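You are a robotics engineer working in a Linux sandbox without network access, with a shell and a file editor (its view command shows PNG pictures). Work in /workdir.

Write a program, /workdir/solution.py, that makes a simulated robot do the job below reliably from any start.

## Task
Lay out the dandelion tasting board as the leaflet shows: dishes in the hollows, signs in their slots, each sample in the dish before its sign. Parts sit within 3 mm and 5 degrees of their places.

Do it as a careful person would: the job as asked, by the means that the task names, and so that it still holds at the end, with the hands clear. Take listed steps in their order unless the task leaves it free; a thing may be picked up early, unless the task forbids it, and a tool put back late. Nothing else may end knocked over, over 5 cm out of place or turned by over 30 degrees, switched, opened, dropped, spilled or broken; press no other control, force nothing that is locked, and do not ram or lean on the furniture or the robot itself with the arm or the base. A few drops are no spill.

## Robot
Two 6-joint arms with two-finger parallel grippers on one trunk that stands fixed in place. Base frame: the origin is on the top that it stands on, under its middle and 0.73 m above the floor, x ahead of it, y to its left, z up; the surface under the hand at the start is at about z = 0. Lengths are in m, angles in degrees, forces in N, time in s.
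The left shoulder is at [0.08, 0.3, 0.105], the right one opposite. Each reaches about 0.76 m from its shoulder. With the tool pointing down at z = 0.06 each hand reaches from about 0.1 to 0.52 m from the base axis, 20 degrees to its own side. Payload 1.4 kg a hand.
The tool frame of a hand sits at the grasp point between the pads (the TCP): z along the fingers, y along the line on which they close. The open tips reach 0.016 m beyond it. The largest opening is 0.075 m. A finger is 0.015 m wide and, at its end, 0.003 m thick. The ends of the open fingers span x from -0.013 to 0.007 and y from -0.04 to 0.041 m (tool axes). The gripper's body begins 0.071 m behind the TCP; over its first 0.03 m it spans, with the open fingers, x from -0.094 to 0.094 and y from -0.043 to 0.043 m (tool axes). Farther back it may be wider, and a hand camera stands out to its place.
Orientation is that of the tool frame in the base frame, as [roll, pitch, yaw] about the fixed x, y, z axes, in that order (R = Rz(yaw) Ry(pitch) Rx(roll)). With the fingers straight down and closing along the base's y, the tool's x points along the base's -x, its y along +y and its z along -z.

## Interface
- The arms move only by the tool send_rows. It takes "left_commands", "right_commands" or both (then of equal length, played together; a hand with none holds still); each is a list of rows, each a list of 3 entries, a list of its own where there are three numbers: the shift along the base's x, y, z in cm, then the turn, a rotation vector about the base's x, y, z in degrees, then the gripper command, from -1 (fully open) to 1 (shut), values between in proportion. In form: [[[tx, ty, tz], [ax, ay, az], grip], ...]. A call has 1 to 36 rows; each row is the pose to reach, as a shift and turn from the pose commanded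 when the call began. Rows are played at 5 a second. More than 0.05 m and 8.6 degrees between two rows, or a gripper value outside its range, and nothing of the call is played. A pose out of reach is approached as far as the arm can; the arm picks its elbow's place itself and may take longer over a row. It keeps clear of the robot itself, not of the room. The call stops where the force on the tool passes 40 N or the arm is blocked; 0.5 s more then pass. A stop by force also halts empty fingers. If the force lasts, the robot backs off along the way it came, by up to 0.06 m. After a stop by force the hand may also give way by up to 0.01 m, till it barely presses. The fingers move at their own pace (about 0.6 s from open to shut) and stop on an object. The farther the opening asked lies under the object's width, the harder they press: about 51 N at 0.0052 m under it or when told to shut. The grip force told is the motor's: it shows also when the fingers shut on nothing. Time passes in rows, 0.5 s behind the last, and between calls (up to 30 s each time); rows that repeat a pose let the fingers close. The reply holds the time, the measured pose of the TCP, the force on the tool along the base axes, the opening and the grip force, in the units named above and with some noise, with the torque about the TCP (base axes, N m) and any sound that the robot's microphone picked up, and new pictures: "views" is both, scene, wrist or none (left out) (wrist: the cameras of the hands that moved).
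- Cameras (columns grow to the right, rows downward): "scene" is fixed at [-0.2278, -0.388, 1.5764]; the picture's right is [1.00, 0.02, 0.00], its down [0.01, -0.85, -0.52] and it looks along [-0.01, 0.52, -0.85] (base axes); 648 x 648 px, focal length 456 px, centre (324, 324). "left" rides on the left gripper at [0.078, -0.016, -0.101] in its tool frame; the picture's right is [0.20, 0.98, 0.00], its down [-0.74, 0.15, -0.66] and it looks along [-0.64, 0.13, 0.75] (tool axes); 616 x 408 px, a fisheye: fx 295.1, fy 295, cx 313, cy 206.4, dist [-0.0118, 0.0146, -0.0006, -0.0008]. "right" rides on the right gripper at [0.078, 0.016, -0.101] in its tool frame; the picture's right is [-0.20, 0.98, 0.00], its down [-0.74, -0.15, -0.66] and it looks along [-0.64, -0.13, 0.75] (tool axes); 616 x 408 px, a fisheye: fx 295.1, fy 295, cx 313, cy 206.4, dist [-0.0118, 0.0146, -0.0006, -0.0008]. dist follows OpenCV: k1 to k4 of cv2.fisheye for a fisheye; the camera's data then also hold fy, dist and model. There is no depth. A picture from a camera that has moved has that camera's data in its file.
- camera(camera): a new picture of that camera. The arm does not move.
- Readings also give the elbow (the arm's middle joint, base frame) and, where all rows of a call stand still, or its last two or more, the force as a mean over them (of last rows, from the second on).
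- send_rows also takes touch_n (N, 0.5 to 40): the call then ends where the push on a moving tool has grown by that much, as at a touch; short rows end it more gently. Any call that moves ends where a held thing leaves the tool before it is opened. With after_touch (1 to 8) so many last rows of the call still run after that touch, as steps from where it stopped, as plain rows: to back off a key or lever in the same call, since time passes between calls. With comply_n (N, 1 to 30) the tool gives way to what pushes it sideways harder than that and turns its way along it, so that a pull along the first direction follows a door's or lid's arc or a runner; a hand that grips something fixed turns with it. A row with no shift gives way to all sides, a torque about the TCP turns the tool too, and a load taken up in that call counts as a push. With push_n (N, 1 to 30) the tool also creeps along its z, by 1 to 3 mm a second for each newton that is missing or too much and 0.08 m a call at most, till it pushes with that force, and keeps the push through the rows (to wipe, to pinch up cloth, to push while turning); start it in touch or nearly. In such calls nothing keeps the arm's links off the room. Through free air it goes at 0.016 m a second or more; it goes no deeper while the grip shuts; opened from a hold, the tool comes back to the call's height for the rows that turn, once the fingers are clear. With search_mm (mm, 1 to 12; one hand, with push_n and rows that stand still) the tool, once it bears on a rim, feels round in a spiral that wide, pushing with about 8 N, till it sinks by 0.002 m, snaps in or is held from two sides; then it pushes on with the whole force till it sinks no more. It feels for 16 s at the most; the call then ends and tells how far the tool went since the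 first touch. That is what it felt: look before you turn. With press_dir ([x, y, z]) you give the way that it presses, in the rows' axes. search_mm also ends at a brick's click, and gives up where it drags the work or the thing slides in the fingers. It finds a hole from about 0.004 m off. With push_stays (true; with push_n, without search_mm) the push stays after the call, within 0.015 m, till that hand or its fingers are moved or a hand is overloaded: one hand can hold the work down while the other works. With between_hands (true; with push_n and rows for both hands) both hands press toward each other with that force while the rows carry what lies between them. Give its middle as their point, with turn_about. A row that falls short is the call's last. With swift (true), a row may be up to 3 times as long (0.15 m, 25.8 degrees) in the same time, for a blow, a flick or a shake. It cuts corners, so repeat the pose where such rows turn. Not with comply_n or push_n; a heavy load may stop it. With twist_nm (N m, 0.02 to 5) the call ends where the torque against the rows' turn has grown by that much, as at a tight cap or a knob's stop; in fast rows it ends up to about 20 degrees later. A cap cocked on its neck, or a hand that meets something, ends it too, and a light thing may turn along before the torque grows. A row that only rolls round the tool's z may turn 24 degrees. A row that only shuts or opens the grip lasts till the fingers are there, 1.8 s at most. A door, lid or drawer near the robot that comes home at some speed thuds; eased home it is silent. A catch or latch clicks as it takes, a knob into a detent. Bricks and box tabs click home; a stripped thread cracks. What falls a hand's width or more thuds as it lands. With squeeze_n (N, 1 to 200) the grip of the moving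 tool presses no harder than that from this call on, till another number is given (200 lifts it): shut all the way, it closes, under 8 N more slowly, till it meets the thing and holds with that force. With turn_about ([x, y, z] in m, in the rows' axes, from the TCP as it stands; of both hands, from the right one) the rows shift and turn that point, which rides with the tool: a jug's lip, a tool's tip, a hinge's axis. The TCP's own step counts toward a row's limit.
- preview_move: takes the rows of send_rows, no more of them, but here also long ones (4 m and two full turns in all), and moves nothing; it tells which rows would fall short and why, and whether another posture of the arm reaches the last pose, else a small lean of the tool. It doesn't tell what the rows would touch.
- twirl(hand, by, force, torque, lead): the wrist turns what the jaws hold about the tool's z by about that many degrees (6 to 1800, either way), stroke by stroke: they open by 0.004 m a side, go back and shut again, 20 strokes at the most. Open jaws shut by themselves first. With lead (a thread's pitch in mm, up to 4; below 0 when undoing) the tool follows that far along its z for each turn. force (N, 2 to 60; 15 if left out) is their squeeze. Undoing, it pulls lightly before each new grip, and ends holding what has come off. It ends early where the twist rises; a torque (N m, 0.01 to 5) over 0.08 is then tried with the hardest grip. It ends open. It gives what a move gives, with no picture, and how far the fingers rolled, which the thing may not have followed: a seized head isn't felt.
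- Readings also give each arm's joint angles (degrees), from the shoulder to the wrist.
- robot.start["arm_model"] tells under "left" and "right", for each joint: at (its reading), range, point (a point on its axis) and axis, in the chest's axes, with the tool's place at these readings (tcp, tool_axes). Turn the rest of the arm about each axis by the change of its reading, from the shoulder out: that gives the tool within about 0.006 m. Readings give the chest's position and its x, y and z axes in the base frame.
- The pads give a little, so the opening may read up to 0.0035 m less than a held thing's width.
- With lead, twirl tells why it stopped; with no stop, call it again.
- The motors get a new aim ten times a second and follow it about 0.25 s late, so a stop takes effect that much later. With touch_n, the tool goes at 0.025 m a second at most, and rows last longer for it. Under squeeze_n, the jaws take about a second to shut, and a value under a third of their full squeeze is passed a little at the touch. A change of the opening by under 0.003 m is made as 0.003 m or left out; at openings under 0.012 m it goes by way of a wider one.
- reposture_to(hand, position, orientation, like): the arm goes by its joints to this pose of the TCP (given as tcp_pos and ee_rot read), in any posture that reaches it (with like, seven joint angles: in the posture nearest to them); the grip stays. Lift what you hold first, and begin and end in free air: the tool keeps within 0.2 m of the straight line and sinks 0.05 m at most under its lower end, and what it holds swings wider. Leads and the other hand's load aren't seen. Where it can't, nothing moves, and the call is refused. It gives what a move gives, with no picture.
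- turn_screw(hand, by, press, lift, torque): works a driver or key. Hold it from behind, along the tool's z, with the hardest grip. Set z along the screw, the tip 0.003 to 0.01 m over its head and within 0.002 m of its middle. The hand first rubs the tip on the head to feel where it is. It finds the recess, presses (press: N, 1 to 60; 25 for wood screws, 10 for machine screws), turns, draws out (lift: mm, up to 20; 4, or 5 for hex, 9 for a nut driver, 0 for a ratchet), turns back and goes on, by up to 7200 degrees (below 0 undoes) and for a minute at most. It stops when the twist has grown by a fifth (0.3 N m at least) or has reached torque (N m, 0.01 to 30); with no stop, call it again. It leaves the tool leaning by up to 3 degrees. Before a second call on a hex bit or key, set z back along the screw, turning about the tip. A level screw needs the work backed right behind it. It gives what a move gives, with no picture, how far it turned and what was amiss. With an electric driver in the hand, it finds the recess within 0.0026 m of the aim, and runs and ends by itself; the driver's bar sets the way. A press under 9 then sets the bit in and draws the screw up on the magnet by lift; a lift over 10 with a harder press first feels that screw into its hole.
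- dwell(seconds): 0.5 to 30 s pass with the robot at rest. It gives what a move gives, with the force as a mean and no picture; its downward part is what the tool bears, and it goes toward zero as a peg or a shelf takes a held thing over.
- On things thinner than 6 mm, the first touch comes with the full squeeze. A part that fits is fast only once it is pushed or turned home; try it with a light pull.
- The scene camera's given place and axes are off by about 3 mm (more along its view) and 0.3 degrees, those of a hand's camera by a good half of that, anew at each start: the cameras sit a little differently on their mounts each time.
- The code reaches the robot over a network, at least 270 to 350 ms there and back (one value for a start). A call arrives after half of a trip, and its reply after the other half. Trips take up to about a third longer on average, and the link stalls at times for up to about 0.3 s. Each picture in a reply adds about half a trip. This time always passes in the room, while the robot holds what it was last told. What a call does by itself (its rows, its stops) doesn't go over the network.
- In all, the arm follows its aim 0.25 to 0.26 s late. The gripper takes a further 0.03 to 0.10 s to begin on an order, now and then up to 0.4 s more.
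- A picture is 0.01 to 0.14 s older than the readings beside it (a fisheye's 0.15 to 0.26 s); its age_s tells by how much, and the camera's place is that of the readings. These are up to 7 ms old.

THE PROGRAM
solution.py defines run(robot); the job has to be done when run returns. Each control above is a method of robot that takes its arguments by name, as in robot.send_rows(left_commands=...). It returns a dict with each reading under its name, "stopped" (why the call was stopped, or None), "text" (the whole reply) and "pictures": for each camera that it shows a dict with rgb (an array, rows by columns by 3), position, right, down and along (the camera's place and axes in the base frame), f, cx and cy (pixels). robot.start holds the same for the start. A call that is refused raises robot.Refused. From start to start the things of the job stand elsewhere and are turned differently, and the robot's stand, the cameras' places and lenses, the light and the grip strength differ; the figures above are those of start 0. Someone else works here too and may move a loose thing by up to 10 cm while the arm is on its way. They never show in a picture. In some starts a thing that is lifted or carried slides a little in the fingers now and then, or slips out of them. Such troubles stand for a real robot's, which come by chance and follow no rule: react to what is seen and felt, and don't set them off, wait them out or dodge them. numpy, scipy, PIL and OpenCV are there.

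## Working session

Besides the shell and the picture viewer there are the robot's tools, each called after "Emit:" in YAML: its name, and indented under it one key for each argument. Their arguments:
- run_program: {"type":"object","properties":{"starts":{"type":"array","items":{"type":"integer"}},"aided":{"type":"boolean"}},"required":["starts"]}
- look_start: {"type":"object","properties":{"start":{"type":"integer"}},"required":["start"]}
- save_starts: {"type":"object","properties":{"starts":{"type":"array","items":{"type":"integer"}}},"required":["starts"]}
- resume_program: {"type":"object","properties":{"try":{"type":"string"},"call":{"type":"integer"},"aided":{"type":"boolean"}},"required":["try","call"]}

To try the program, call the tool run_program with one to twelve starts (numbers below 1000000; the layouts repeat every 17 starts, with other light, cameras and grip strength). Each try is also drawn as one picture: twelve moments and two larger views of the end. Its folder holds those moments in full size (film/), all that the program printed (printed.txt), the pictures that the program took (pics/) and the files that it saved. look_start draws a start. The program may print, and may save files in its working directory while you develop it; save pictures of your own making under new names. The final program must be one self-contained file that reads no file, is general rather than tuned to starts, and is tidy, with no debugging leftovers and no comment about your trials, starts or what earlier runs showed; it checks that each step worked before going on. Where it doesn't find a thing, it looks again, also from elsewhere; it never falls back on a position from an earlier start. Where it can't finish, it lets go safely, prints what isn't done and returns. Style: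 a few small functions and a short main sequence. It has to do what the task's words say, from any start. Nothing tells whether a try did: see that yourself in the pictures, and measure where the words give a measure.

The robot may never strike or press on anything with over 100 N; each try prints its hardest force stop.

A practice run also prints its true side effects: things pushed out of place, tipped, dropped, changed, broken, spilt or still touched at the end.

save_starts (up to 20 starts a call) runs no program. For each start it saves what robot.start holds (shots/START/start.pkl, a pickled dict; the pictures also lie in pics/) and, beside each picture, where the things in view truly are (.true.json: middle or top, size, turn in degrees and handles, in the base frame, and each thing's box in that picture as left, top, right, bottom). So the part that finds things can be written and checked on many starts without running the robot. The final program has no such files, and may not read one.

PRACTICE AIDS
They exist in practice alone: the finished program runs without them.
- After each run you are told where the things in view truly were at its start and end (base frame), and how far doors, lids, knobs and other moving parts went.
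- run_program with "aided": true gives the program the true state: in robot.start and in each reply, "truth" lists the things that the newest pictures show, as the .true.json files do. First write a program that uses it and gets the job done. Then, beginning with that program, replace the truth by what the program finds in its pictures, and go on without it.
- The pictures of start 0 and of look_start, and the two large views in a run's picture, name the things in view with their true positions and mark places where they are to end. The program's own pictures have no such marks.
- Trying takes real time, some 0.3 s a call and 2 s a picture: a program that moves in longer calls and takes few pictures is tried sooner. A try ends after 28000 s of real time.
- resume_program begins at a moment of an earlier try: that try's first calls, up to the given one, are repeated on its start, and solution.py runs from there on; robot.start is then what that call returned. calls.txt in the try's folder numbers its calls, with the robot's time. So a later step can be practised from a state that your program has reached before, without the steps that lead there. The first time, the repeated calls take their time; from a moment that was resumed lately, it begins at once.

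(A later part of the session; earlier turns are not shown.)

```bash
cd /workdir/dev; ls -la; cat mk.sh; wc -l p1.py p2.py p3.py p4.py p5.py dbg.py off.py ev.py; cat p1.py
```

```text
total 479612
drwxr-xr-x 2 agent agent      4096 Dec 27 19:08 .
drwxr-xr-x 8 agent agent      4096 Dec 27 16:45 ..
-rw-r--r-- 1 agent agent      1705 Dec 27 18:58 a.txt
-rw-r--r-- 1 agent agent   3412484 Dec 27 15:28 all_left0.png
-rw-r--r-- 1 agent agent   3072539 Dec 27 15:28 all_left1.png
-rw-r--r-- 1 agent agent   7056393 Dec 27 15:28 all_scene0.png
-rw-r--r-- 1 agent agent   6183737 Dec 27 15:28 all_scene1.png
-rw-r--r-- 1 agent agent      1615 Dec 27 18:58 b.txt
-rw-r--r-- 1 agent agent      1677 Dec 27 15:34 base0.py
-rw-r--r-- 1 agent agent      3572 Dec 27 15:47 bfit.py
-rw-r--r-- 1 agent agent  33206086 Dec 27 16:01 c1.pkl
-rw-r--r-- 1 agent agent  28678354 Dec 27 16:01 c13.pkl
-rw-r--r-- 1 agent agent  33206090 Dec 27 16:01 c3.pkl
-rw-r--r-- 1 agent agent      1884 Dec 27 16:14 d0.py
-rw-r--r-- 1 agent agent      4311 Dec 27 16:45 dbg.py
-rw-r--r-- 1 agent agent  20375979 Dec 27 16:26 ds0.pkl
-rw-r--r-- 1 agent agent  18867352 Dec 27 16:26 ds11.pkl
-rw-r--r-- 1 agent agent  18866717 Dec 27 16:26 ds12.pkl
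-rw-r--r-- 1 agent agent  20376142 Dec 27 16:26 ds15.pkl
-rw-r--r-- 1 agent agent  20375815 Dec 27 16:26 ds2.pkl
-rw-r--r-- 1 agent agent  20376473 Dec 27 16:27 ds20.pkl
-rw-r--r-- 1 agent agent  19621905 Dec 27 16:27 ds5.pkl
-rw-r--r-- 1 agent agent  18867047 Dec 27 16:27 ds8.pkl
-rw-r--r-- 1 agent agent  19621430 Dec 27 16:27 ds9.pkl
-rw-r--r-- 1 agent agent       690 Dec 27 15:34 e1.py
-rw-r--r-- 1 agent agent      1150 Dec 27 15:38 e2.py
-rw-r--r-- 1 agent agent      1646 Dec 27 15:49 e3.py
-rw-r--r-- 1 agent agent      1862 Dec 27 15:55 e4.py
-rw-r--r-- 1 agent agent      2945 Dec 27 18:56 ev.py
-rw-r--r-- 1 agent agent  73141425 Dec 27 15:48 fits.pkl
-rw-r--r-- 1 agent agent       715 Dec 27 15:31 geo.py
-rw-r--r-- 1 agent agent      1801 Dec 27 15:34 kin.py
-rw-r--r-- 1 agent agent       701 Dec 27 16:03 lay.py
-rw-r--r-- 1 agent agent   2074074 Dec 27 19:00 m.png
-rw-r--r-- 1 agent agent   2126543 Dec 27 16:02 m2.png
-rwxr-xr-x 1 agent agent       303 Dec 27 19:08 mk.sh
-rw-r--r-- 1 agent agent       601 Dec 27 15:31 mont.py
-rw-r--r-- 1 agent agent    200702 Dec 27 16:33 obs.pkl
-rw-r--r-- 1 agent agent      2411 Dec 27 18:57 obs.py
-rw-r--r-- 1 agent agent      2023 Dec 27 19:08 off.py
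-rw-r--r-- 1 agent agent      8830 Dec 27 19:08 p1.py
-rw-r--r-- 1 agent agent     17488 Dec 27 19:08 p2.py
-rw-r--r-- 1 agent agent      7480 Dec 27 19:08 p3.py
-rw-r--r-- 1 agent agent     12857 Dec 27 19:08 p4.py
-rw-r--r-- 1 agent agent     13128 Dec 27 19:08 p4_old.py
-rw-r--r-- 1 agent agent      8161 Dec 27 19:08 p5.py
-rw-r--r-- 1 agent agent      3766 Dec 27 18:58 shp.py
-rw-r--r-- 1 agent agent 121102850 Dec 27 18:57 sobs.pkl
-rw-r--r-- 1 agent agent       612 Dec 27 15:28 summ.py
-rw-r--r-- 1 agent agent       980 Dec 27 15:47 t1.py
-rw-r--r-- 1 agent agent      1441 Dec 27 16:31 t10.py
-rw-r--r-- 1 agent agent      2006 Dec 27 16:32 t11.py
-rw-r--r-- 1 agent agent      1101 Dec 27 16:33 t12.py
-rw-r--r-- 1 agent agent      1741 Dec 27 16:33 t13.py
-rw-r--r-- 1 agent agent      1479 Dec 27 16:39 t14.py
-rw-r--r-- 1 agent agent       813 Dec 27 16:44 t15.py
-rw-r--r-- 1 agent agent       612 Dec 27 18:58 t16.py
-rw-r--r-- 1 agent agent       402 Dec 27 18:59 t17.py
-rw-r--r-- 1 agent agent       528 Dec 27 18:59 t18.py
-rw-r--r-- 1 agent agent      1046 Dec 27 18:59 t19.py
-rw-r--r-- 1 agent agent      2484 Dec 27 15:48 t2.py
-rw-r--r-- 1 agent agent      1275 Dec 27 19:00 t20.py
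-rw-r--r-- 1 agent agent      1540 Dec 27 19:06 t21.py
-rw-r--r-- 1 agent agent       754 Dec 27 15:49 t3.py
-rw-r--r-- 1 agent agent       768 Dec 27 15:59 t4.py
-rw-r--r-- 1 agent agent      1804 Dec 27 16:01 t5.py
-rw-r--r-- 1 agent agent      1167 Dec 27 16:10 t6.py
-rw-r--r-- 1 agent agent      2040 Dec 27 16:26 t7.py
-rw-r--r-- 1 agent agent      2605 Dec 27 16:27 t8.py
-rw-r--r-- 1 agent agent       639 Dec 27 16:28 t9.py
-rw-r--r-- 1 agent agent      1379 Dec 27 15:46 vis.py
#!/bin/bash
# mk.sh final | mk.sh dev "extra python"
cd /workdir/dev
if [ "$1" = final ]; then cat p1.py p2.py p3.py p4.py p5.py > ../solution.py
else cat p1.py p2.py p3.py p4.py p5.py dbg.py > ../solution.py; echo "$2" >> ../solution.py; fi
python3 -m py_compile ../solution.py && wc -l ../solution.py
  225 p1.py
  328 p2.py
  144 p3.py
  243 p4.py
  201 p5.py
   68 dbg.py
   33 off.py
   36 ev.py
 1278 total
"""Lay out the dandelion tasting board with the left arm and the camera on its wrist.

Lengths are in metres and poses are 4x4 matrices. The world frame lies on the table.
A thing's own frame lies under its middle, with x pointing away from the robot once
the thing is in its place.
"""
import collections
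import copy
import functools
import itertools

import cv2
import numpy as np
from scipy.ndimage import gaussian_filter1d
from scipy.optimize import least_squares
from scipy.spatial import ConvexHull
from scipy.spatial.transform import Rotation

inv, norm, rad = np.linalg.inv, np.linalg.norm, np.radians
MM = 0.001


class Trouble(Exception):
    """A step did not work out; the table has to be looked over again."""


# ---------------------------------------------------------------- poses

def shift(x=0.0, y=0.0, z=0.0):
    pose = np.eye(4)
    pose[:3, 3] = x, y, z
    return pose


def turn(axis, angle):
    """Turn about the x, y or z axis (0, 1, 2) by an angle in radians."""
    pose, i, j = np.eye(4), (axis + 1) % 3, (axis + 2) % 3
    pose[i, i] = pose[j, j] = np.cos(angle)
    pose[j, i], pose[i, j] = np.sin(angle), -np.sin(angle)
    return pose


def placed(x, y, z=0.0, yaw=0.0):
    return shift(x, y, z) @ turn(2, rad(yaw))


def pointing(tilt=0.0, lean=0.0):
    """Fingers down and closing along y, their tips tilted ahead and leaning to the left."""
    return turn(0, rad(lean)) @ turn(1, np.pi - rad(tilt))


def to_pose(step):
    pose = shift(*step[:3])
    pose[:3, :3] = cv2.Rodrigues(np.array(step[3:6], float))[0]
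    return pose


def to_step(pose):
    return np.r_[pose[:3, 3], Rotation.from_matrix(pose[:3, :3]).as_rotvec()]


def apply(pose, points):
    return np.asarray(points) @ pose[:3, :3].T + pose[:3, 3]


def heading(pose):
    return np.degrees(np.arctan2(pose[1, 0], pose[0, 0]))


def level(pose, z=0.0):
    return placed(*pose[:2, 3], z, heading(pose))


def apart(a, b):
    """Distance and angle (degrees) between two poses."""
    step = to_step(inv(a) @ b)
    return norm(step[:3]), np.degrees(norm(step[3:]))


def between(a, b, share):
    turned = to_pose(share * to_step(inv(a) @ b))
    return shift(*(share * (b - a)[:3, 3])) @ a @ shift(*-turned[:3, 3]) @ turned


# ---------------------------------------------------------------- arm

BASE = np.array([0.06, 0.3, 0.105])
SHOULDER, UPPER_ARM, FOREARM, WRIST = 0.02, 0.264, (-0.06, 0, 0.245), 0.0741
HAND = np.array([0.044, 0, 0.1661])
LOWEST, HIGHEST = rad([-140, -83, 27, -83, 8, -112]), rad([165, 113, 170, 83, 172, 112])
WIDEST = 0.075
BACKLASH = rad(0.18)
SHAKE = rad([1, 1, -1, 1, 1, -1])  # turns every joint, yet hardly moves the fingertips


def forward(q):
    """Tool pose for six joint angles."""
    return (shift(*BASE) @ turn(2, -q[0]) @ shift(SHOULDER) @ turn(1, q[1]) @ shift(z=UPPER_ARM)
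            @ turn(1, q[2]) @ shift(*FOREARM) @ turn(1, q[3]) @ shift(z=WRIST)
            @ turn(0, np.pi / 2 - q[4]) @ turn(2, -q[5]) @ shift(*HAND))


def inverse(pose):
    """Joint angles for a tool pose; the elbow comes out straight where the pose is too far."""
    wrist = pose[:3, 3] - pose[:3, :3] @ HAND - BASE
    azimuth = np.arctan2(wrist[1], wrist[0])
    m = turn(2, -azimuth) @ pose
    pitch = np.arctan2(m[0, 2], m[2, 2]) % (2 * np.pi)
    out = np.hypot(wrist[0], wrist[1]) - SHOULDER - WRIST * np.sin(pitch)
    up = wrist[2] - WRIST * np.cos(pitch)
    lower, crook = norm(FOREARM), np.arctan2(-FOREARM[0], FOREARM[2])
    bend = np.arccos(np.clip((out**2 + up**2 - UPPER_ARM**2 - lower**2) / (2 * UPPER_ARM * lower), -1, 1))
    lift = np.arctan2(out, up) - np.arctan2(lower * np.sin(bend), UPPER_ARM + lower * np.cos(bend))
    return np.array([-azimuth, lift, bend + crook, pitch - lift - bend - crook,
                     np.pi / 2 + np.arcsin(np.clip(m[1, 2], -1, 1)), -np.arctan2(m[1, 0], m[1, 1])])


def tool_reading(reply):
    pose = shift(*reply['left_tcp_pos'])
    pose[:3, :3] = Rotation.from_euler('xyz', reply['left_ee_rot'], degrees=True).as_matrix()
    return pose


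class Arm:
    """The left arm. It takes true poses: its calibration turns them into joint readings."""

    def __init__(self, robot):
        self.robot, self.reply = robot, robot.start
        view = robot.start['pictures']['left']
        camera = shift(*view['position'])
        camera[:3, :3] = Rotation.from_matrix(np.c_[view['right'], view['down'], view['along']]).as_matrix()
        self.given_mount = inv(tool_reading(self.reply)) @ camera
        self.aim = self.sent = self.first_joints = self.joints()
        self.sag = np.zeros(6)  # how far each joint has to be told beyond its aim
        self.gap, self.squeeze, self.slack = WIDEST, 20, 0.0
        self.set_errors(np.zeros(18))

    def set_errors(self, errors):
        """Errors of the six joint readings, of the arm's stand and of the camera's mount."""
        self.errors, self.offsets = errors, errors[:6]
        drift = forward(self.first_joints) - forward(self.first_joints + self.offsets)
        self.stand = to_pose(errors[6:12]) @ shift(*drift[:3, 3])
        self.from_world = inv(self.stand)
        self.mount = to_pose(errors[12:]) @ self.given_mount

    def joints(self):
        return inverse(tool_reading(self.reply))

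    def opening(self):
        return self.reply['left_opening']

    def pose_at(self, q):
        return self.stand @ forward(q + self.offsets)

    def joints_for(self, pose):
        return inverse(self.from_world @ pose) - self.offsets

    def true_joints(self):
        return self.joints() + [self.slack, 0, 0, 0, 0, 0]

    def pose(self):
        return self.pose_at(self.true_joints())

    def reaches(self, pose, spare=0.0):
        q = self.joints_for(pose)
        return bool(np.all(q > LOWEST + rad(spare)) and np.all(q < HIGHEST - rad(spare)))

    def play(self, path, view=False):
        """Send joint angles as rows, one after the other."""
        for first in range(0, len(path), 36):
            aims, origin = path[first:first + 36], forward(self.sent)
            orders = np.clip(aims + self.sag, LOWEST - rad(1), HIGHEST + rad(1))
            rows = [[(100 * (pose - origin)[:3, 3]).tolist(),
                     np.degrees(to_step(pose @ inv(origin))[3:]).tolist(),
                     float(np.clip(1 - 2 * self.gap / WIDEST, -1, 1))] for pose in map(forward, orders)]
            swung = np.diff(np.r_[self.sent[0], orders[:, 0]])
            swung = swung[np.abs(swung) > 2 * BACKLASH]
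            self.slack = -BACKLASH * np.sign(swung[-1]) if len(swung) else self.slack
            shown = 'wrist' if view and first + 36 >= len(path) else 'none'
            self.reply = self.robot.send_rows(left_commands=rows, views=shown, squeeze_n=self.squeeze)
            self.aim, self.sent = aims[-1], orders[-1]
            if self.reply['stopped']:
                self.aim = self.sent = self.joints()
                raise Trouble(self.reply['stopped'])

    def rows_along(self, course, pace):
        """Joint angles along course(0..1), easing in and out, about `pace` apart at most."""
        poses = [forward(course(share)) for share in np.linspace(0, 1, 9)]
        steps = np.array([apart(a, b) for a, b in zip(poses, poses[1:])])
        count = int(8 * np.pi / 2 * max(steps[:, 0].max() / pace, steps[:, 1].max() / 6)) + 1
        return [course(0.5 - 0.5 * np.cos(np.pi * k / count)) for k in range(1, count + 1)]

    def line_to(self, goal, pace):
        start = self.pose_at(self.aim)
        return self.rows_along(lambda share: self.joints_for(between(start, goal, share)), pace)

    def slide(self, goal, pace=0.012):
        """Go to a pose along a straight line."""
        self.play(self.line_to(goal, pace))

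    def swing(self, *goals):
        """Go through poses by the joints, and take a picture at the last."""
        stops = [self.aim] + [self.joints_for(goal) for goal in goals]
        path = [q for a, b in zip(stops, stops[1:]) for q in self.rows_along(lambda share: a + share * (b - a), 0.03)]
        self.play(path + stops[-1:] * 4, view=True)
        return Picture(self)

    def settle(self, goal, learn=0.6, pace=0.012):
        """Slide to a pose, shake off the joints' friction and take a picture.

        The share `learn` of what the joints then lack is made up for in later moves.
        """
        path = self.line_to(goal, pace)
        self.play(path + [path[-1] + SHAKE * k / 10 * (-1)**k for k in range(10, -1, -1)] + path[-1:], view=True)
        self.sag = np.clip(self.sag + learn * (self.aim - self.joints()), -rad(2.5), rad(2.5))
        self.slack = 0.0
        return Picture(self)

    def grip(self, gap, squeeze=20):
        self.gap, self.squeeze = gap, squeeze
        self.play([self.aim] * 6)

    def look(self):
        self.play([self.aim], view=True)
        return Picture(self)
```

```bash
cd /workdir/dev; cat p2.py
```

```text
# ---------------------------------------------------------------- what the things look like

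# Colours as (log R/G, log B/G), measured against the grey of the gripper.
COLOURS = {
    'grey': [(0, 0)], 'table': [(0.07, -0.16), (0.03, -0.11), (0.11, -0.21)],
    'wood': [(0.19, -0.16), (0.24, -0.22)], 'brick': [(0.35, -0.15)],
    'root': [(0.18, -0.29), (0.23, -0.37)], 'sprig': [(-0.3, -0.58), (-0.38, -0.8), (-0.5, -1.2)],
    'lettuce': [(-0.05, -0.16), (-0.09, -0.33), (-0.17, -0.55), (-0.23, -0.85)],
    'bloom': [(0.02, -0.75), (0.07, -1.1), (0.13, -1.5)], 'yellow': [(0.2, -1.1), (0.18, -0.85)],
    'red': [(0.72, -0.09), (0.55, -0.07)], 'green': [(-0.41, -0.37)], 'blue': [(-0.32, 0.38)],
}
BOARD_TOP, HOLLOW_FLOOR, SLOT_FLOOR = 0.026, 0.020, 0.010
DISH_FLOOR = HOLLOW_FLOOR + 0.004
HOLLOW_X, SLOT_X = -0.018, 0.0616
ROWS = {'root': -0.12, 'bloom': -0.04, 'sprig': 0.04, 'lettuce': 0.12}


def grid(xs, ys, zs):
    """Every point with these coordinates, which are given in millimetres."""
    return np.array(list(itertools.product(xs, ys, zs))) * MM


def ring(half_x, half_y, z, corner=0.0):
    """Corners of a level rounded rectangle, given in millimetres, anticlockwise."""
    angles = rad([0, 45, 90] if corner else [0])
    return MM * np.array([(sx * (half_x - corner) + corner * np.cos(a + k * np.pi / 2),
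                           sy * (half_y - corner) + corner * np.sin(a + k * np.pi / 2), z)
                          for k, (sx, sy) in enumerate([(1, 1), (-1, 1), (-1, -1), (1, -1)]) for a in angles])


def spindle(sections, squash):
    """Body along x through oval sections (x, y, z, half width), given in millimetres."""
    return MM * np.array([(x, y + r * np.cos(a), z + squash * r * np.sin(a))
                          for x, y, z, r in sections for a in rad(np.arange(0, 360, 30))])


def dots(starts, ends, spacing):
    """Evenly spread points on segments, and the segments' directions there."""
    lengths = norm(ends - starts, axis=1)
    marks = np.arange(spacing / 2, lengths.sum(), spacing)
    index = np.searchsorted(np.cumsum(lengths), marks)
    ways = ((ends - starts) / lengths[:, None])[index]
    return ends[index] - ways * (np.cumsum(lengths)[index] - marks)[:, None], ways


def around(corners, spacing=4 * MM):
    return dots(corners, np.roll(corners, -1, axis=0), spacing)


class Shape:
    """Convex parts of one colour, lines with the bright side on their left, and a search pattern."""

    def __init__(self, colour, parts, inside=(), outside=(), lines=(), spacing=2 * MM, ragged=2):
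        self.colour, self.spacing, self.ragged = colour, spacing, ragged
        self.parts = [ConvexHull(part) for part in parts]
        self.lines = [np.hstack(around(line, step)) for line, step in lines]
        self.inside, self.outside = np.array(inside), np.array(outside)
        self.corners = np.vstack(parts)
        self.low, self.high = self.corners.min(0), self.corners.max(0)
        self.bulk = 10 * MM if colour == 'sprig' else 0  # where along x the search pattern lies

    def crossed(self, eye, points, margin=0.0):
        """For each part: how far toward each point a ray from the eye enters it (inf: never)."""
        entries = []
        for part in self.parts:
            planes = part.equations
            slope = (points - eye) @ planes[:, :3].T
            hit = (margin - planes[:, :3] @ eye - planes[:, 3]) / np.where(slope == 0, 1e-12, slope)
            enter, leave = np.where(slope < 0, hit, 0).max(1), np.where(slope >= 0, hit, np.inf).min(1)
            entries.append(np.where(enter < leave, enter, np.inf))
        return np.array(entries)

    def outline(self, eye):
        """Points of the silhouette seen from the eye, with directions that leave it on their left."""
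        found = []
        for number, part in enumerate(self.parts):
            facing = part.equations @ np.r_[eye, 1] > 0
            face, corner = np.nonzero(facing[:, None] & ~facing[part.neighbors])
            a, b = (part.points[part.simplices[face, (corner + k) % 3]] for k in (1, 2))
            points, ways = dots(a, b, self.spacing)
            ways *= np.sign(np.sum(np.cross(ways, part.points.mean(0) - points) * (eye - points), 1))[:, None]
            covered = np.isfinite(np.delete(self.crossed(eye, points, -0.3 * MM), number, 0)).any(0)
            found.append(np.c_[points, ways][~covered])
        return np.vstack(found)

    def marks(self, eye):
        """Groups of edge marks as seen from the eye, each with the feature that rises across them."""
        return [(line, 'light') for line in self.lines] + [(self.outline(eye), self.colour)]


class Dish(Shape):
    """Four bright walls, told by their silhouette and by the rim where it hides the floor."""

    def __init__(self):
        walls = [grid((a, b), (-24, 24), (0, 22)) for a, b in ((-52, -48), (48, 52))]
        walls += [grid((-50, 50), (a, b), (0, 22)) for a, b in ((-26, -22), (22, 26))]
        super().__init__(None, walls, around(ring(50.8, 24.8, 22, 6))[0],
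                         np.r_[around(ring(57, 31, 22, 9))[0], around(ring(45, 19, 22, 3))[0]],
                         [(ring(49.5, 23.5, 22, 4.5)[::-1], 2 * MM)])
        self.body = Shape(None, [np.r_[ring(52, 26, 0, 7), ring(52, 26, 22, 7)]])

    def marks(self, eye):
        rim = self.lines[0]
        hiding = np.cross(rim[:, 3:], eye - rim[:, :3])[:, 2] > 0
        return [(self.body.outline(eye), 'light')] + [(rim[hiding], 'light')] * int(hiding.any())


def sample_shape(colour, bodies, half_width, middle, ragged=2):
    length = np.abs(np.vstack(bodies)[:, 0]).max() / MM
    inside = around(ring(length - 9, half_width - 7, middle, min(half_width - 8, 9)))[0]
    outside = around(ring(length + 9, half_width + 11, middle, half_width + 5))[0]
    return Shape(colour, bodies, inside, outside, ragged=ragged)


def sign_shape(colour):
    parts = [grid((-3, 3), (-23, 23), (38, 64)), grid((-3, 3), (-7, 7), (0, 45))]
    inside = np.r_[grid([0], range(-18, 19, 6), (41, 61)), grid([0], (-19, 19), [51]), grid([0], [0], [26])]
    outside = np.r_[grid([0], (-30, 30), (41, 51, 61)), grid([0], (-16, 16), [26]), grid([0], (-15, 0, 15), [78])]
    return Shape(colour, parts, inside, outside, spacing=1.2 * MM)


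def finger(side, gap, sections):
    return np.array([(x, side * (gap / 2 / MM + y), z) for z, far, near, thick in sections
                     for x in (far, near) for y in (0, thick)]) * MM


# Sections of a finger in the tool frame: z, far x, near x, thickness.
FINGER = [(16, -7, 6, 2.5), (-11, -27, 7, 6.5), (-53, -42, 6.5, 24.5), (-70, -48, 7, 27)]
ROOT = [(-43, 1, 13.4, 10), (-25, 1.9, 10.6, 9.4), (-11, 0.8, 10.7, 9.2), (4, -1.8, 10.2, 8.6), (19.5, -4.1, 9.8, 8.2),
        (42.3, -3.2, 9.5, 7.3)]
SPRIG = [(-31, 0, 8, 2), (-21, -0.6, 7, 6.8), (-10.4, -1.1, 8.3, 9.6), (6.8, -0.9, 9, 14.7), (19.4, 0.3, 9.3, 14.6),
         (34, 0.9, 7, 12.6), (40.7, 2.8, 9, 6.4)]
LETTUCE = [(-41, -0.9, 10.2, 7.5), (-26.3, -1, 13.7, 13.1), (-4.7, -1.2, 14.9, 16.2), (5, -0.9, 16, 17.3),
           (23, -0.5, 15.2, 15), (31.3, -0.8, 14.2, 12.8), (42.6, 0.2, 11.2, 4.8)]
HOLES = [(ring(53, 27.3, 26)[::-1] + (HOLLOW_X, y, 0), 5 * MM) for y in ROWS.values()]
SLOTS = [(ring(3.5, 7.5, 26)[::-1] + (SLOT_X, y, 0), 1.5 * MM) for y in ROWS.values()]

BOARD = Shape('wood', [grid((-85, 85), (-170, 170), (0, 26))], around(ring(76, 160, 26), 0.01)[0],
              around(ring(112, 190, 26), 0.01)[0], HOLES + SLOTS, spacing=5 * MM)
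DISH = Dish()
SIGNS = {'root': sign_shape('red'), 'bloom': sign_shape('yellow'),
         'sprig': sign_shape('green'), 'lettuce': sign_shape('blue')}
SAMPLES = {
    'sprig': sample_shape('sprig', [spindle(SPRIG[:3], 0.6), spindle(SPRIG[2:], 0.6)], 14, 10, 5),
    'lettuce': sample_shape('lettuce', [spindle(LETTUCE, 0.93)], 17, 14),
    'root': sample_shape('root', [spindle(ROOT[k:k + 2], 0.89) for k in range(5)], 11, 10),
    'bloom': sample_shape('bloom', [np.vstack([ring(r + 0.1, r + 0.1, z, r) for r, z in ((12, 3), (21, 14.5), (13, 18))])],
                          20, 11, 6),
}


class Thing:
    """A shape at a pose. A part of the set also has a kind and a place in the board's frame."""

    def __init__(self, name, shape, pose=None, kind=None, place=None):
        self.name, self.shape, self.pose, self.kind, self.place = name, shape, pose, kind, place

    def covers(self, pose):
        """Whether a pose lies over or under this thing."""
        return bool(np.all(np.abs(apply(inv(self.pose), pose[:3, 3]))[:2] < self.shape.high[:2]))


# ---------------------------------------------------------------- pictures

def read(image, pixels):
    pixels = pixels.astype(np.float32)
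    return cv2.remap(image, pixels[..., 0], pixels[..., 1], cv2.INTER_LINEAR)


class Picture:
    """The arm's newest wrist picture."""

    def __init__(self, arm):
        self.arm, self.joints, self.view = arm, arm.true_joints(), arm.reply['pictures']['left']
        self.rgb = cv2.GaussianBlur(self.view['rgb'].astype(np.float32), (0, 0), 0.6) + 4
        tint = np.log(self.rgb[..., ::2] / self.rgb[..., 1:2])
        self.tint = tint - np.median(tint[360:400, 220:400], axis=(0, 1))
        self.tint[..., 1] = np.maximum(self.tint[..., 1], -1.5)
        self.features = {'light': np.log(self.rgb.mean(2))}
        self.free = self.free_of_gripper(arm.opening())

    def camera(self):
        return self.arm.pose_at(self.joints) @ self.arm.mount

    def pixels(self, points):
        """Where points in the camera's frame show."""
        view, off = self.view, np.maximum(np.hypot(points[..., 0], points[..., 1]), 1e-9)
        angle = np.arctan2(off, points[..., 2])
        bent = angle * np.polyval([*view['dist'][::-1], 1], np.minimum(angle, 1.3)**2)
        return points[..., :2] * (bent / off)[..., None] * (view['f'], view['fy']) + (view['cx'], view['cy'])

    def free_of_gripper(self, gap):
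        free = np.zeros(self.rgb.shape[:2], np.uint8)
        cv2.circle(free, (round(self.view['cx']), round(self.view['cy'])), 318, 1, -1)
        free[315:, 100:500] = free[:1] = free[-1:] = free[:, :1] = free[:, -1:] = 0
        for side, k in itertools.product((-1, 1), range(len(FINGER) - 1)):
            spots = self.pixels(apply(inv(self.arm.mount), finger(side, gap, FINGER[k:k + 2])))
            cv2.fillConvexPoly(free, cv2.convexHull(spots.round().astype(np.int32)), 0)
        return cv2.erode(free, np.ones((5, 5), np.uint8)).astype(np.float32)

    def feature(self, name):
        """Brightness ('light'), thin bright lines (None), or likeness to a colour from 0 to 1."""
        if name not in self.features:
            if name is None:
                ridges = cv2.morphologyEx(self.features['light'], cv2.MORPH_TOPHAT, np.ones((11, 11)))
                plain = norm(self.tint - COLOURS['table'][1], axis=2) < 0.12
                self.features[name] = np.clip(ridges / 0.3, 0, 1) * plain
            else:
                def distance(tints):
                    return np.min([cv2.magnitude(self.tint[..., 0] - u, 0.7 * (self.tint[..., 1] - v))
                                   for u, v in tints], axis=0)
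                other = distance([t for key, tints in COLOURS.items() if key != name for t in tints])
                self.features[name] = np.clip(2 * other / (other + distance(COLOURS[name])) - 0.5, 0, 1)
        return self.features[name]


def search(pictures, shape, height, centre, radius, count=1):
    """The best (score, pose) matches of a shape that stands at this height near the centre."""
    cell = (5 if shape is BOARD else 2) * MM
    probes = np.r_[shape.inside, shape.outside]
    weights = np.r_[np.full(len(shape.inside), 1 / len(shape.inside)),
                    np.full(len(shape.outside), -1 / len(shape.outside))]
    size = int(norm(probes[:, :2], axis=1).max() / cell) + 2
    span = np.arange(-int(radius / cell) - size, int(radius / cell) + size + 1) * cell
    xs, ys = np.meshgrid(centre[0] + span, centre[1] + span)
    layers = {z: top_view(pictures, shape.colour, np.dstack([xs, ys, np.full_like(xs, height + z)]))
              for z in np.unique(probes[:, 2])}
    yaws, scores = np.arange(-90, 90, 6 if shape in (BOARD, DISH) else 12), []
    for yaw in yaws:
        cells = np.round(apply(placed(0, 0, 0, yaw), probes)[:, :2] / cell).astype(int) + size
        score = 0
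        for z, layer in layers.items():
            kernel, own = np.zeros((2 * size + 1,) * 2, np.float32), probes[:, 2] == z
            np.add.at(kernel, (cells[own, 1], cells[own, 0]), weights[own])
            score = score + cv2.filter2D(layer, -1, kernel, borderType=cv2.BORDER_CONSTANT)
        scores.append(score)
    best, which = np.max(scores, 0), np.argmax(scores, 0)
    best[np.hypot(xs - centre[0], ys - centre[1]) > radius] = -1
    found = []
    for _ in range(count):
        at = np.unravel_index(best.argmax(), best.shape)
        found.append((best[at], placed(xs[at], ys[at], height, yaws[which[at]])))
        best[np.hypot(xs - xs[at], ys - ys[at]) < 0.05] = -1
    return found


def top_view(pictures, feature, points):
    """A feature (less one half) at points of the world, blended from all pictures that show them."""
    total, weight = 0, 1e-9
    for picture in pictures:
        local = apply(inv(picture.camera()), points)
        pixels = picture.pixels(local)
        trust = read(picture.free, pixels) / (np.sum(local**2, -1) / 0.04)**3
        total, weight = total + trust * (read(picture.feature(feature), pixels) - 0.5), weight + trust
    return cv2.GaussianBlur((total / weight).astype(np.float32), (0, 0), 0.6)


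def find_edges(picture, marks, feature, to_camera, reach):
    """Look for an edge across each mark (point and direction), up to `reach` pixels away.

    Gives the pixels found, the normals and a weight: 0 for no edge, -1 where the view is blocked.
    """
    at = picture.pixels(apply(to_camera, marks[:, :3]))
    way = picture.pixels(apply(to_camera, marks[:, :3] + 1e-4 * marks[:, 3:])) - at
    normals = way[:, ::-1] * (1, -1) / norm(way, axis=1)[:, None]
    steps = np.arange(-reach - 3, reach + 3.1, 0.5)
    across = at[:, None] + steps[:, None] * normals[:, None]
    profile, free = read(picture.feature(feature), across), read(picture.free, across) > 0.99
    rise = (profile[:, 8:-4] - profile[:, 4:-8]) * (free[:, 8:-4] & free[:, 4:-8])
    rise = gaussian_filter1d(rise, 0.8, axis=0) / (0.25 if feature == 'light' else 0.6)
    peak = np.argmax(rise * np.exp(-0.5 * (steps[6:-6] / (0.8 * reach))**2), axis=1)
    rows = np.arange(len(marks))[:, None]
    strength = rise[rows[:, 0], peak]
    # The edge lies where the colour is halfway between those on its two sides.
    half = 3 if feature == 'light' else 5
    colours = read(picture.rgb, across[rows, peak[:, None] + 6 + np.arange(-half, half + 1)])
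    change = colours[:, -1:] - colours[:, :1]
    share = np.sum((colours - colours[:, :1]) * change, 2) / np.maximum(np.sum(change**2, 2), 1)
    offset = steps[peak + 6] + 0.5 * (half + 0.5 - np.clip(share, 0, 1).sum(1))
    weight = np.where(free[:, len(steps) // 2], np.minimum(strength, 1) * (strength > 0.25), -1)
    return at + offset[:, None] * normals, normals, weight


def measure(picture, shape, pose, others, reach):
    """The marks of a shape that the camera can see, and the edges found near them."""
    camera = picture.camera()
    groups = shape.marks(apply(inv(pose), camera[:3, 3]))
    points = np.vstack([marks[:, :3] for marks, _ in groups])
    pixels, normals, weights = map(np.concatenate, zip(*(
        find_edges(picture, marks, feature, inv(camera) @ pose, reach) for marks, feature in groups)))
    for other in others:
        local = inv(other.pose)
        margin = -MM if other.shape is BOARD else MM
        entry = other.shape.crossed(apply(local, camera[:3, 3]), apply(local @ pose, points), margin)
        weights[(entry < 1).any(0)] = -1
    seen = weights >= 0
    return points[seen], pixels[seen], normals[seen], weights[seen]


Fit = collections.namedtuple('Fit', 'pose support count information')


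def fit(picture, shape, pose, spread, others=(), reaches=(12, 8, 5, 3, 2), pivot=(0, 0, 0)):
    """Move a shape until its edges lie on those in the picture.

    `spread` says how far off the given pose may be: millimetres along its axes, then degrees
    about them, through the pivot.
    """
    def moved(step):
        return pose @ shift(*pivot) @ to_pose(step) @ inv(shift(*pivot))

    spread = np.r_[MM * np.array(spread[:3]), rad(spread[3:])]
    from_world, step = inv(picture.camera()), np.zeros(6)
    for reach in np.maximum(reaches, shape.ragged):
        points, pixels, normals, weights = measure(picture, shape, moved(step), others, reach)
        if len(points) < 20:
            return Fit(pose, 0.0, 0, np.zeros((6, 6)))
        for _ in range(4):
            misses = [np.sum((picture.pixels(apply(from_world @ moved(step + d), points)) - pixels) * normals, 1)
                      for d in np.r_[np.zeros((1, 6)), 1e-5 * np.eye(6)]]
            miss, slopes = misses[0], (np.array(misses[1:]) - misses[0]) / 1e-5
            weighted = slopes * weights / shape.ragged**2 / (1 + (miss / max(0.8 * reach, 1.5))**2)**2
            information = weighted @ slopes.T
            step -= np.linalg.solve(information + np.diag(spread**-2.0), weighted @ miss + step / spread**2)
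    agree = (weights > 0) & (np.abs(miss) < 0.75 * reach)
    return Fit(moved(step), agree.mean(), agree.sum(), information)
```

```bash
cd /workdir/dev; cat p3.py
```

```text
# ---------------------------------------------------------------- grasps and ways

# width, squeeze (N) and tips (their height on it): how a part is held; depth: how far it sinks into
# its place; rest: its height before it is moved; period: the turn that leaves it unchanged;
# spares (mm of opening), offsets (mm along it) and tilts: the grasps to choose from, best first.
Kind = collections.namedtuple('Kind', 'width squeeze tips depth rest period spares offsets tilts')
KINDS = {
    'dish': Kind(0.052, 25, 0.011, 0.006, 0, 180, (20, 10), (0, -15, -30), (0, 10, 20, 30, 37, 44)),
    'sign': Kind(0.046, 45, 0.047, 0.016, 0.006, 360, (8,), (1,), (20, 10, 26, 32, 38, 43, 48)),
    'sprig': Kind(0.030, 4, 0.007, 0.018, 0, 360, (20, 10, 4), (3,), (0, 10, -8)),
    'lettuce': Kind(0.034, 4, 0.013, 0.018, 0, 360, (20, 10, 3), (2,), (0, 10, -8)),
    'root': Kind(0.019, 5, 0.006, 0.018, 0, 360, (22, 12), (-3,), (0, 10, -8)),
    'bloom': Kind(0.037, 4, 0.006, 0.018, 0, 30, (20, 10), (0,), (0, 10, -8)),
}
Grasp = collections.namedtuple('Grasp', 'tool gap cost')
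CLEAR = 0.032  # straight rise that frees the fingers of a part, or a part of its place
TIPS = shift(z=-FINGER[0][0] * MM)
BODY = np.r_[grid(range(-94, 11, 26), range(-43, 44, 14), (-71, -101)),
             grid([94], range(-42, 11, 13), [-87]), grid([108], range(-42, 11, 13), [-104])]
STAND = [grid((-72, 72), (-72, 72), (0, 100)), np.r_[ring(68, 68, 0, 67), ring(68, 68, 135, 67), ring(9, 9, 200)]]
ROBOT = [Thing('mast', Shape(None, [grid((-45, 45), (-45, 45), (0, 600))]), np.eye(4)),
         Thing('shoulder', Shape(None, STAND), shift(*BASE[:2]))]
HOLDER = Shape(None, [grid((-45, 45), (-55, 55), (0, 20))])
LEAFLET = Shape(None, [np.r_[grid((100, 300), (-270, 270), [0]), grid((235, 300), (-270, 270), [266])]])


def grasps_of(kind):
    """Tool poses on a part; the steeper and the more central, the cheaper."""
    flips = (0, 180) if kind.period == 360 else (0,)
    leans = (0, 12, -12) if kind is KINDS['dish'] else (0,)
    return [Grasp(placed(0, 0, kind.tips, flip) @ shift(offset * MM) @ pointing(tilt, lean) @ TIPS,
                  kind.width + spare * MM,
                  abs(tilt - kind.tilts[0]) + abs(offset) / 3 + 3 * abs(lean) + (kind.spares[0] - spare))
            for flip, offset, tilt, lean, spare
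            in itertools.product(flips, kind.offsets, kind.tilts, leans, kind.spares)]


@functools.lru_cache
def gripper_points(*gaps):
    blades = [finger(side, gap, FINGER) for side in (-1, 1) for gap in gaps]
    return np.vstack([BODY] + [dots(b[:-4], b[4:], 6 * MM)[0] for b in blades] + blades)


def clearance(points, obstacles):
    """The least distance of points from the table and from other things; negative inside them."""
    least = points[:, 2].min()
    for thing in obstacles:
        local = apply(inv(thing.pose), points)
        if np.maximum(thing.shape.low - local, local - thing.shape.high).max(1).min() < 0.03:
            for part in thing.shape.parts:
                least = min(least, (local @ part.equations[:, :3].T + part.equations[:, 3]).max(1).min())
    return least


def usable(arm, kind, pose, grasps, obstacles, release=False):
    """For each grasp that the arm can reach without a collision: (cost, the part's frame)."""
    found = {}
    for key, grasp in grasps.items():
        gaps = [kind.width + 3 * MM] if release else np.linspace(grasp.gap, kind.width, 3)
        for angle in range(0, 360, kind.period):
            frame = pose @ turn(2, rad(angle))
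            tool = frame @ grasp.tool
            if arm.reaches(tool, 2) and arm.reaches(shift(z=CLEAR) @ tool, 2):
                room = clearance(apply(tool, gripper_points(*gaps)), obstacles)
                cost = grasp.cost + 8 * max(4 - room / MM, 0) + 4 * abs(arm.joints_for(tool)[5])
                if room > -1.2 * MM and cost < found.get(key, [np.inf])[0]:
                    found[key] = cost, frame
    return found


def footprint(shape):
    return around(ring(*shape.high[:2] / MM, 16), 0.01)[0]


def free_spots(part, obstacles):
    """Poses on the bare table near the robot, the nearest to the part first."""
    spots = [placed(*BASE[:2], 0, azimuth) @ placed(radius, 0, 0, yaw) for radius in np.arange(0.17, 0.42, 0.03)
             for azimuth in np.arange(-70, 71, 1.7 / radius) for yaw in range(0, 360, 20)]
    body = footprint(part.shape)
    for spot in sorted(spots, key=lambda spot: norm((spot - part.pose)[:2, 3])):
        if clearance(apply(spot, body), obstacles) > 0.015:
            yield spot


def cheapest(starts, ends):
    return min(((starts[key][0] + ends[key][0], key) for key in starts if key in ends), default=None)


def plan(arm, part, goal, obstacles):
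    """A grasp, the part's frame, and where to take it: to the goal, or to a spot to regrasp it."""
    grasps = dict(enumerate(grasps_of(part.kind)))
    steep = {key: g for key, g in grasps.items() if part.kind is not KINDS['dish'] or g.tool[2, 2] < -0.93}
    picks = usable(arm, part.kind, part.pose, grasps, obstacles)
    puts = usable(arm, part.kind, goal, steep, obstacles, release=True)
    if cheapest(picks, puts):
        key = cheapest(picks, puts)[1]
        return grasps[key], picks[key][1], puts[key][1]
    options = []
    for spot in free_spots(part, obstacles) if picks and puts and part.kind is not KINDS['sign'] else ():
        downs = usable(arm, part.kind, spot, {key: grasps[key] for key in picks}, obstacles, release=True)
        ups = downs and usable(arm, part.kind, spot, {key: grasps[key] for key in puts}, obstacles)
        if ups:
            (first, key), (second, _) = cheapest(picks, downs), cheapest(ups, puts)
            options.append((first + second, len(options), grasps[key], picks[key][1], downs[key][1]))
        if len(options) == 25:
            break
    if not options:
        raise Trouble(f'no grasp takes the {part.name} to its place')
    return min(options)[2:]


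def above(arm, tool, rise):
    """The tool raised, and drawn toward the robot as far as its reach demands."""
    inward = BASE[:2] - tool[:2, 3]
    for back, less in sorted(itertools.product(np.arange(0, 0.1, 0.01), repeat=2), key=lambda p: p[0] + 2.5 * p[1]):
        raised = shift(*(back * inward / norm(inward)), max(rise - less, CLEAR)) @ tool
        if arm.reaches(raised):
            return raised
    return tool


def drawn_in(arm, tool):
    """The same turn of the arm and of the wrist, with the hand high up and close to the robot."""
    q = arm.joints_for(tool)
    q[1:5] = arm.joints_for(shift(BASE[0] + 0.25, BASE[1], 0.175) @ pointing(12))[1:5]
    return arm.pose_at(q)


def travel(arm, goal, obstacles, load):
    """Go by the shortest of a few ways on which the hand and its load keep clear of everything."""
    here = arm.pose_at(arm.aim)
    points = np.r_[gripper_points(round(max(arm.gap, arm.opening()), 3)), load]
    first, last = drawn_in(arm, here), drawn_in(arm, goal)

    def badness(way):
        stops = [arm.joints_for(pose) for pose in [here] + way]
        course = [a + share * (b - a) for a, b in zip(stops, stops[1:])
                  for share in np.arange(0, 1, 0.06 / (np.abs(b - a)[:5].max() + 0.3 * abs(b - a)[5] + 0.06))]
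        room = np.array([clearance(apply(arm.pose_at(q), points), obstacles) for q in course]) / MM
        return np.sum(np.maximum(12 - room, 0)**2) + 20 * len(way)

    return arm.swing(*min([[goal], [first, goal], [last, goal], [first, last, goal]], key=badness))
```

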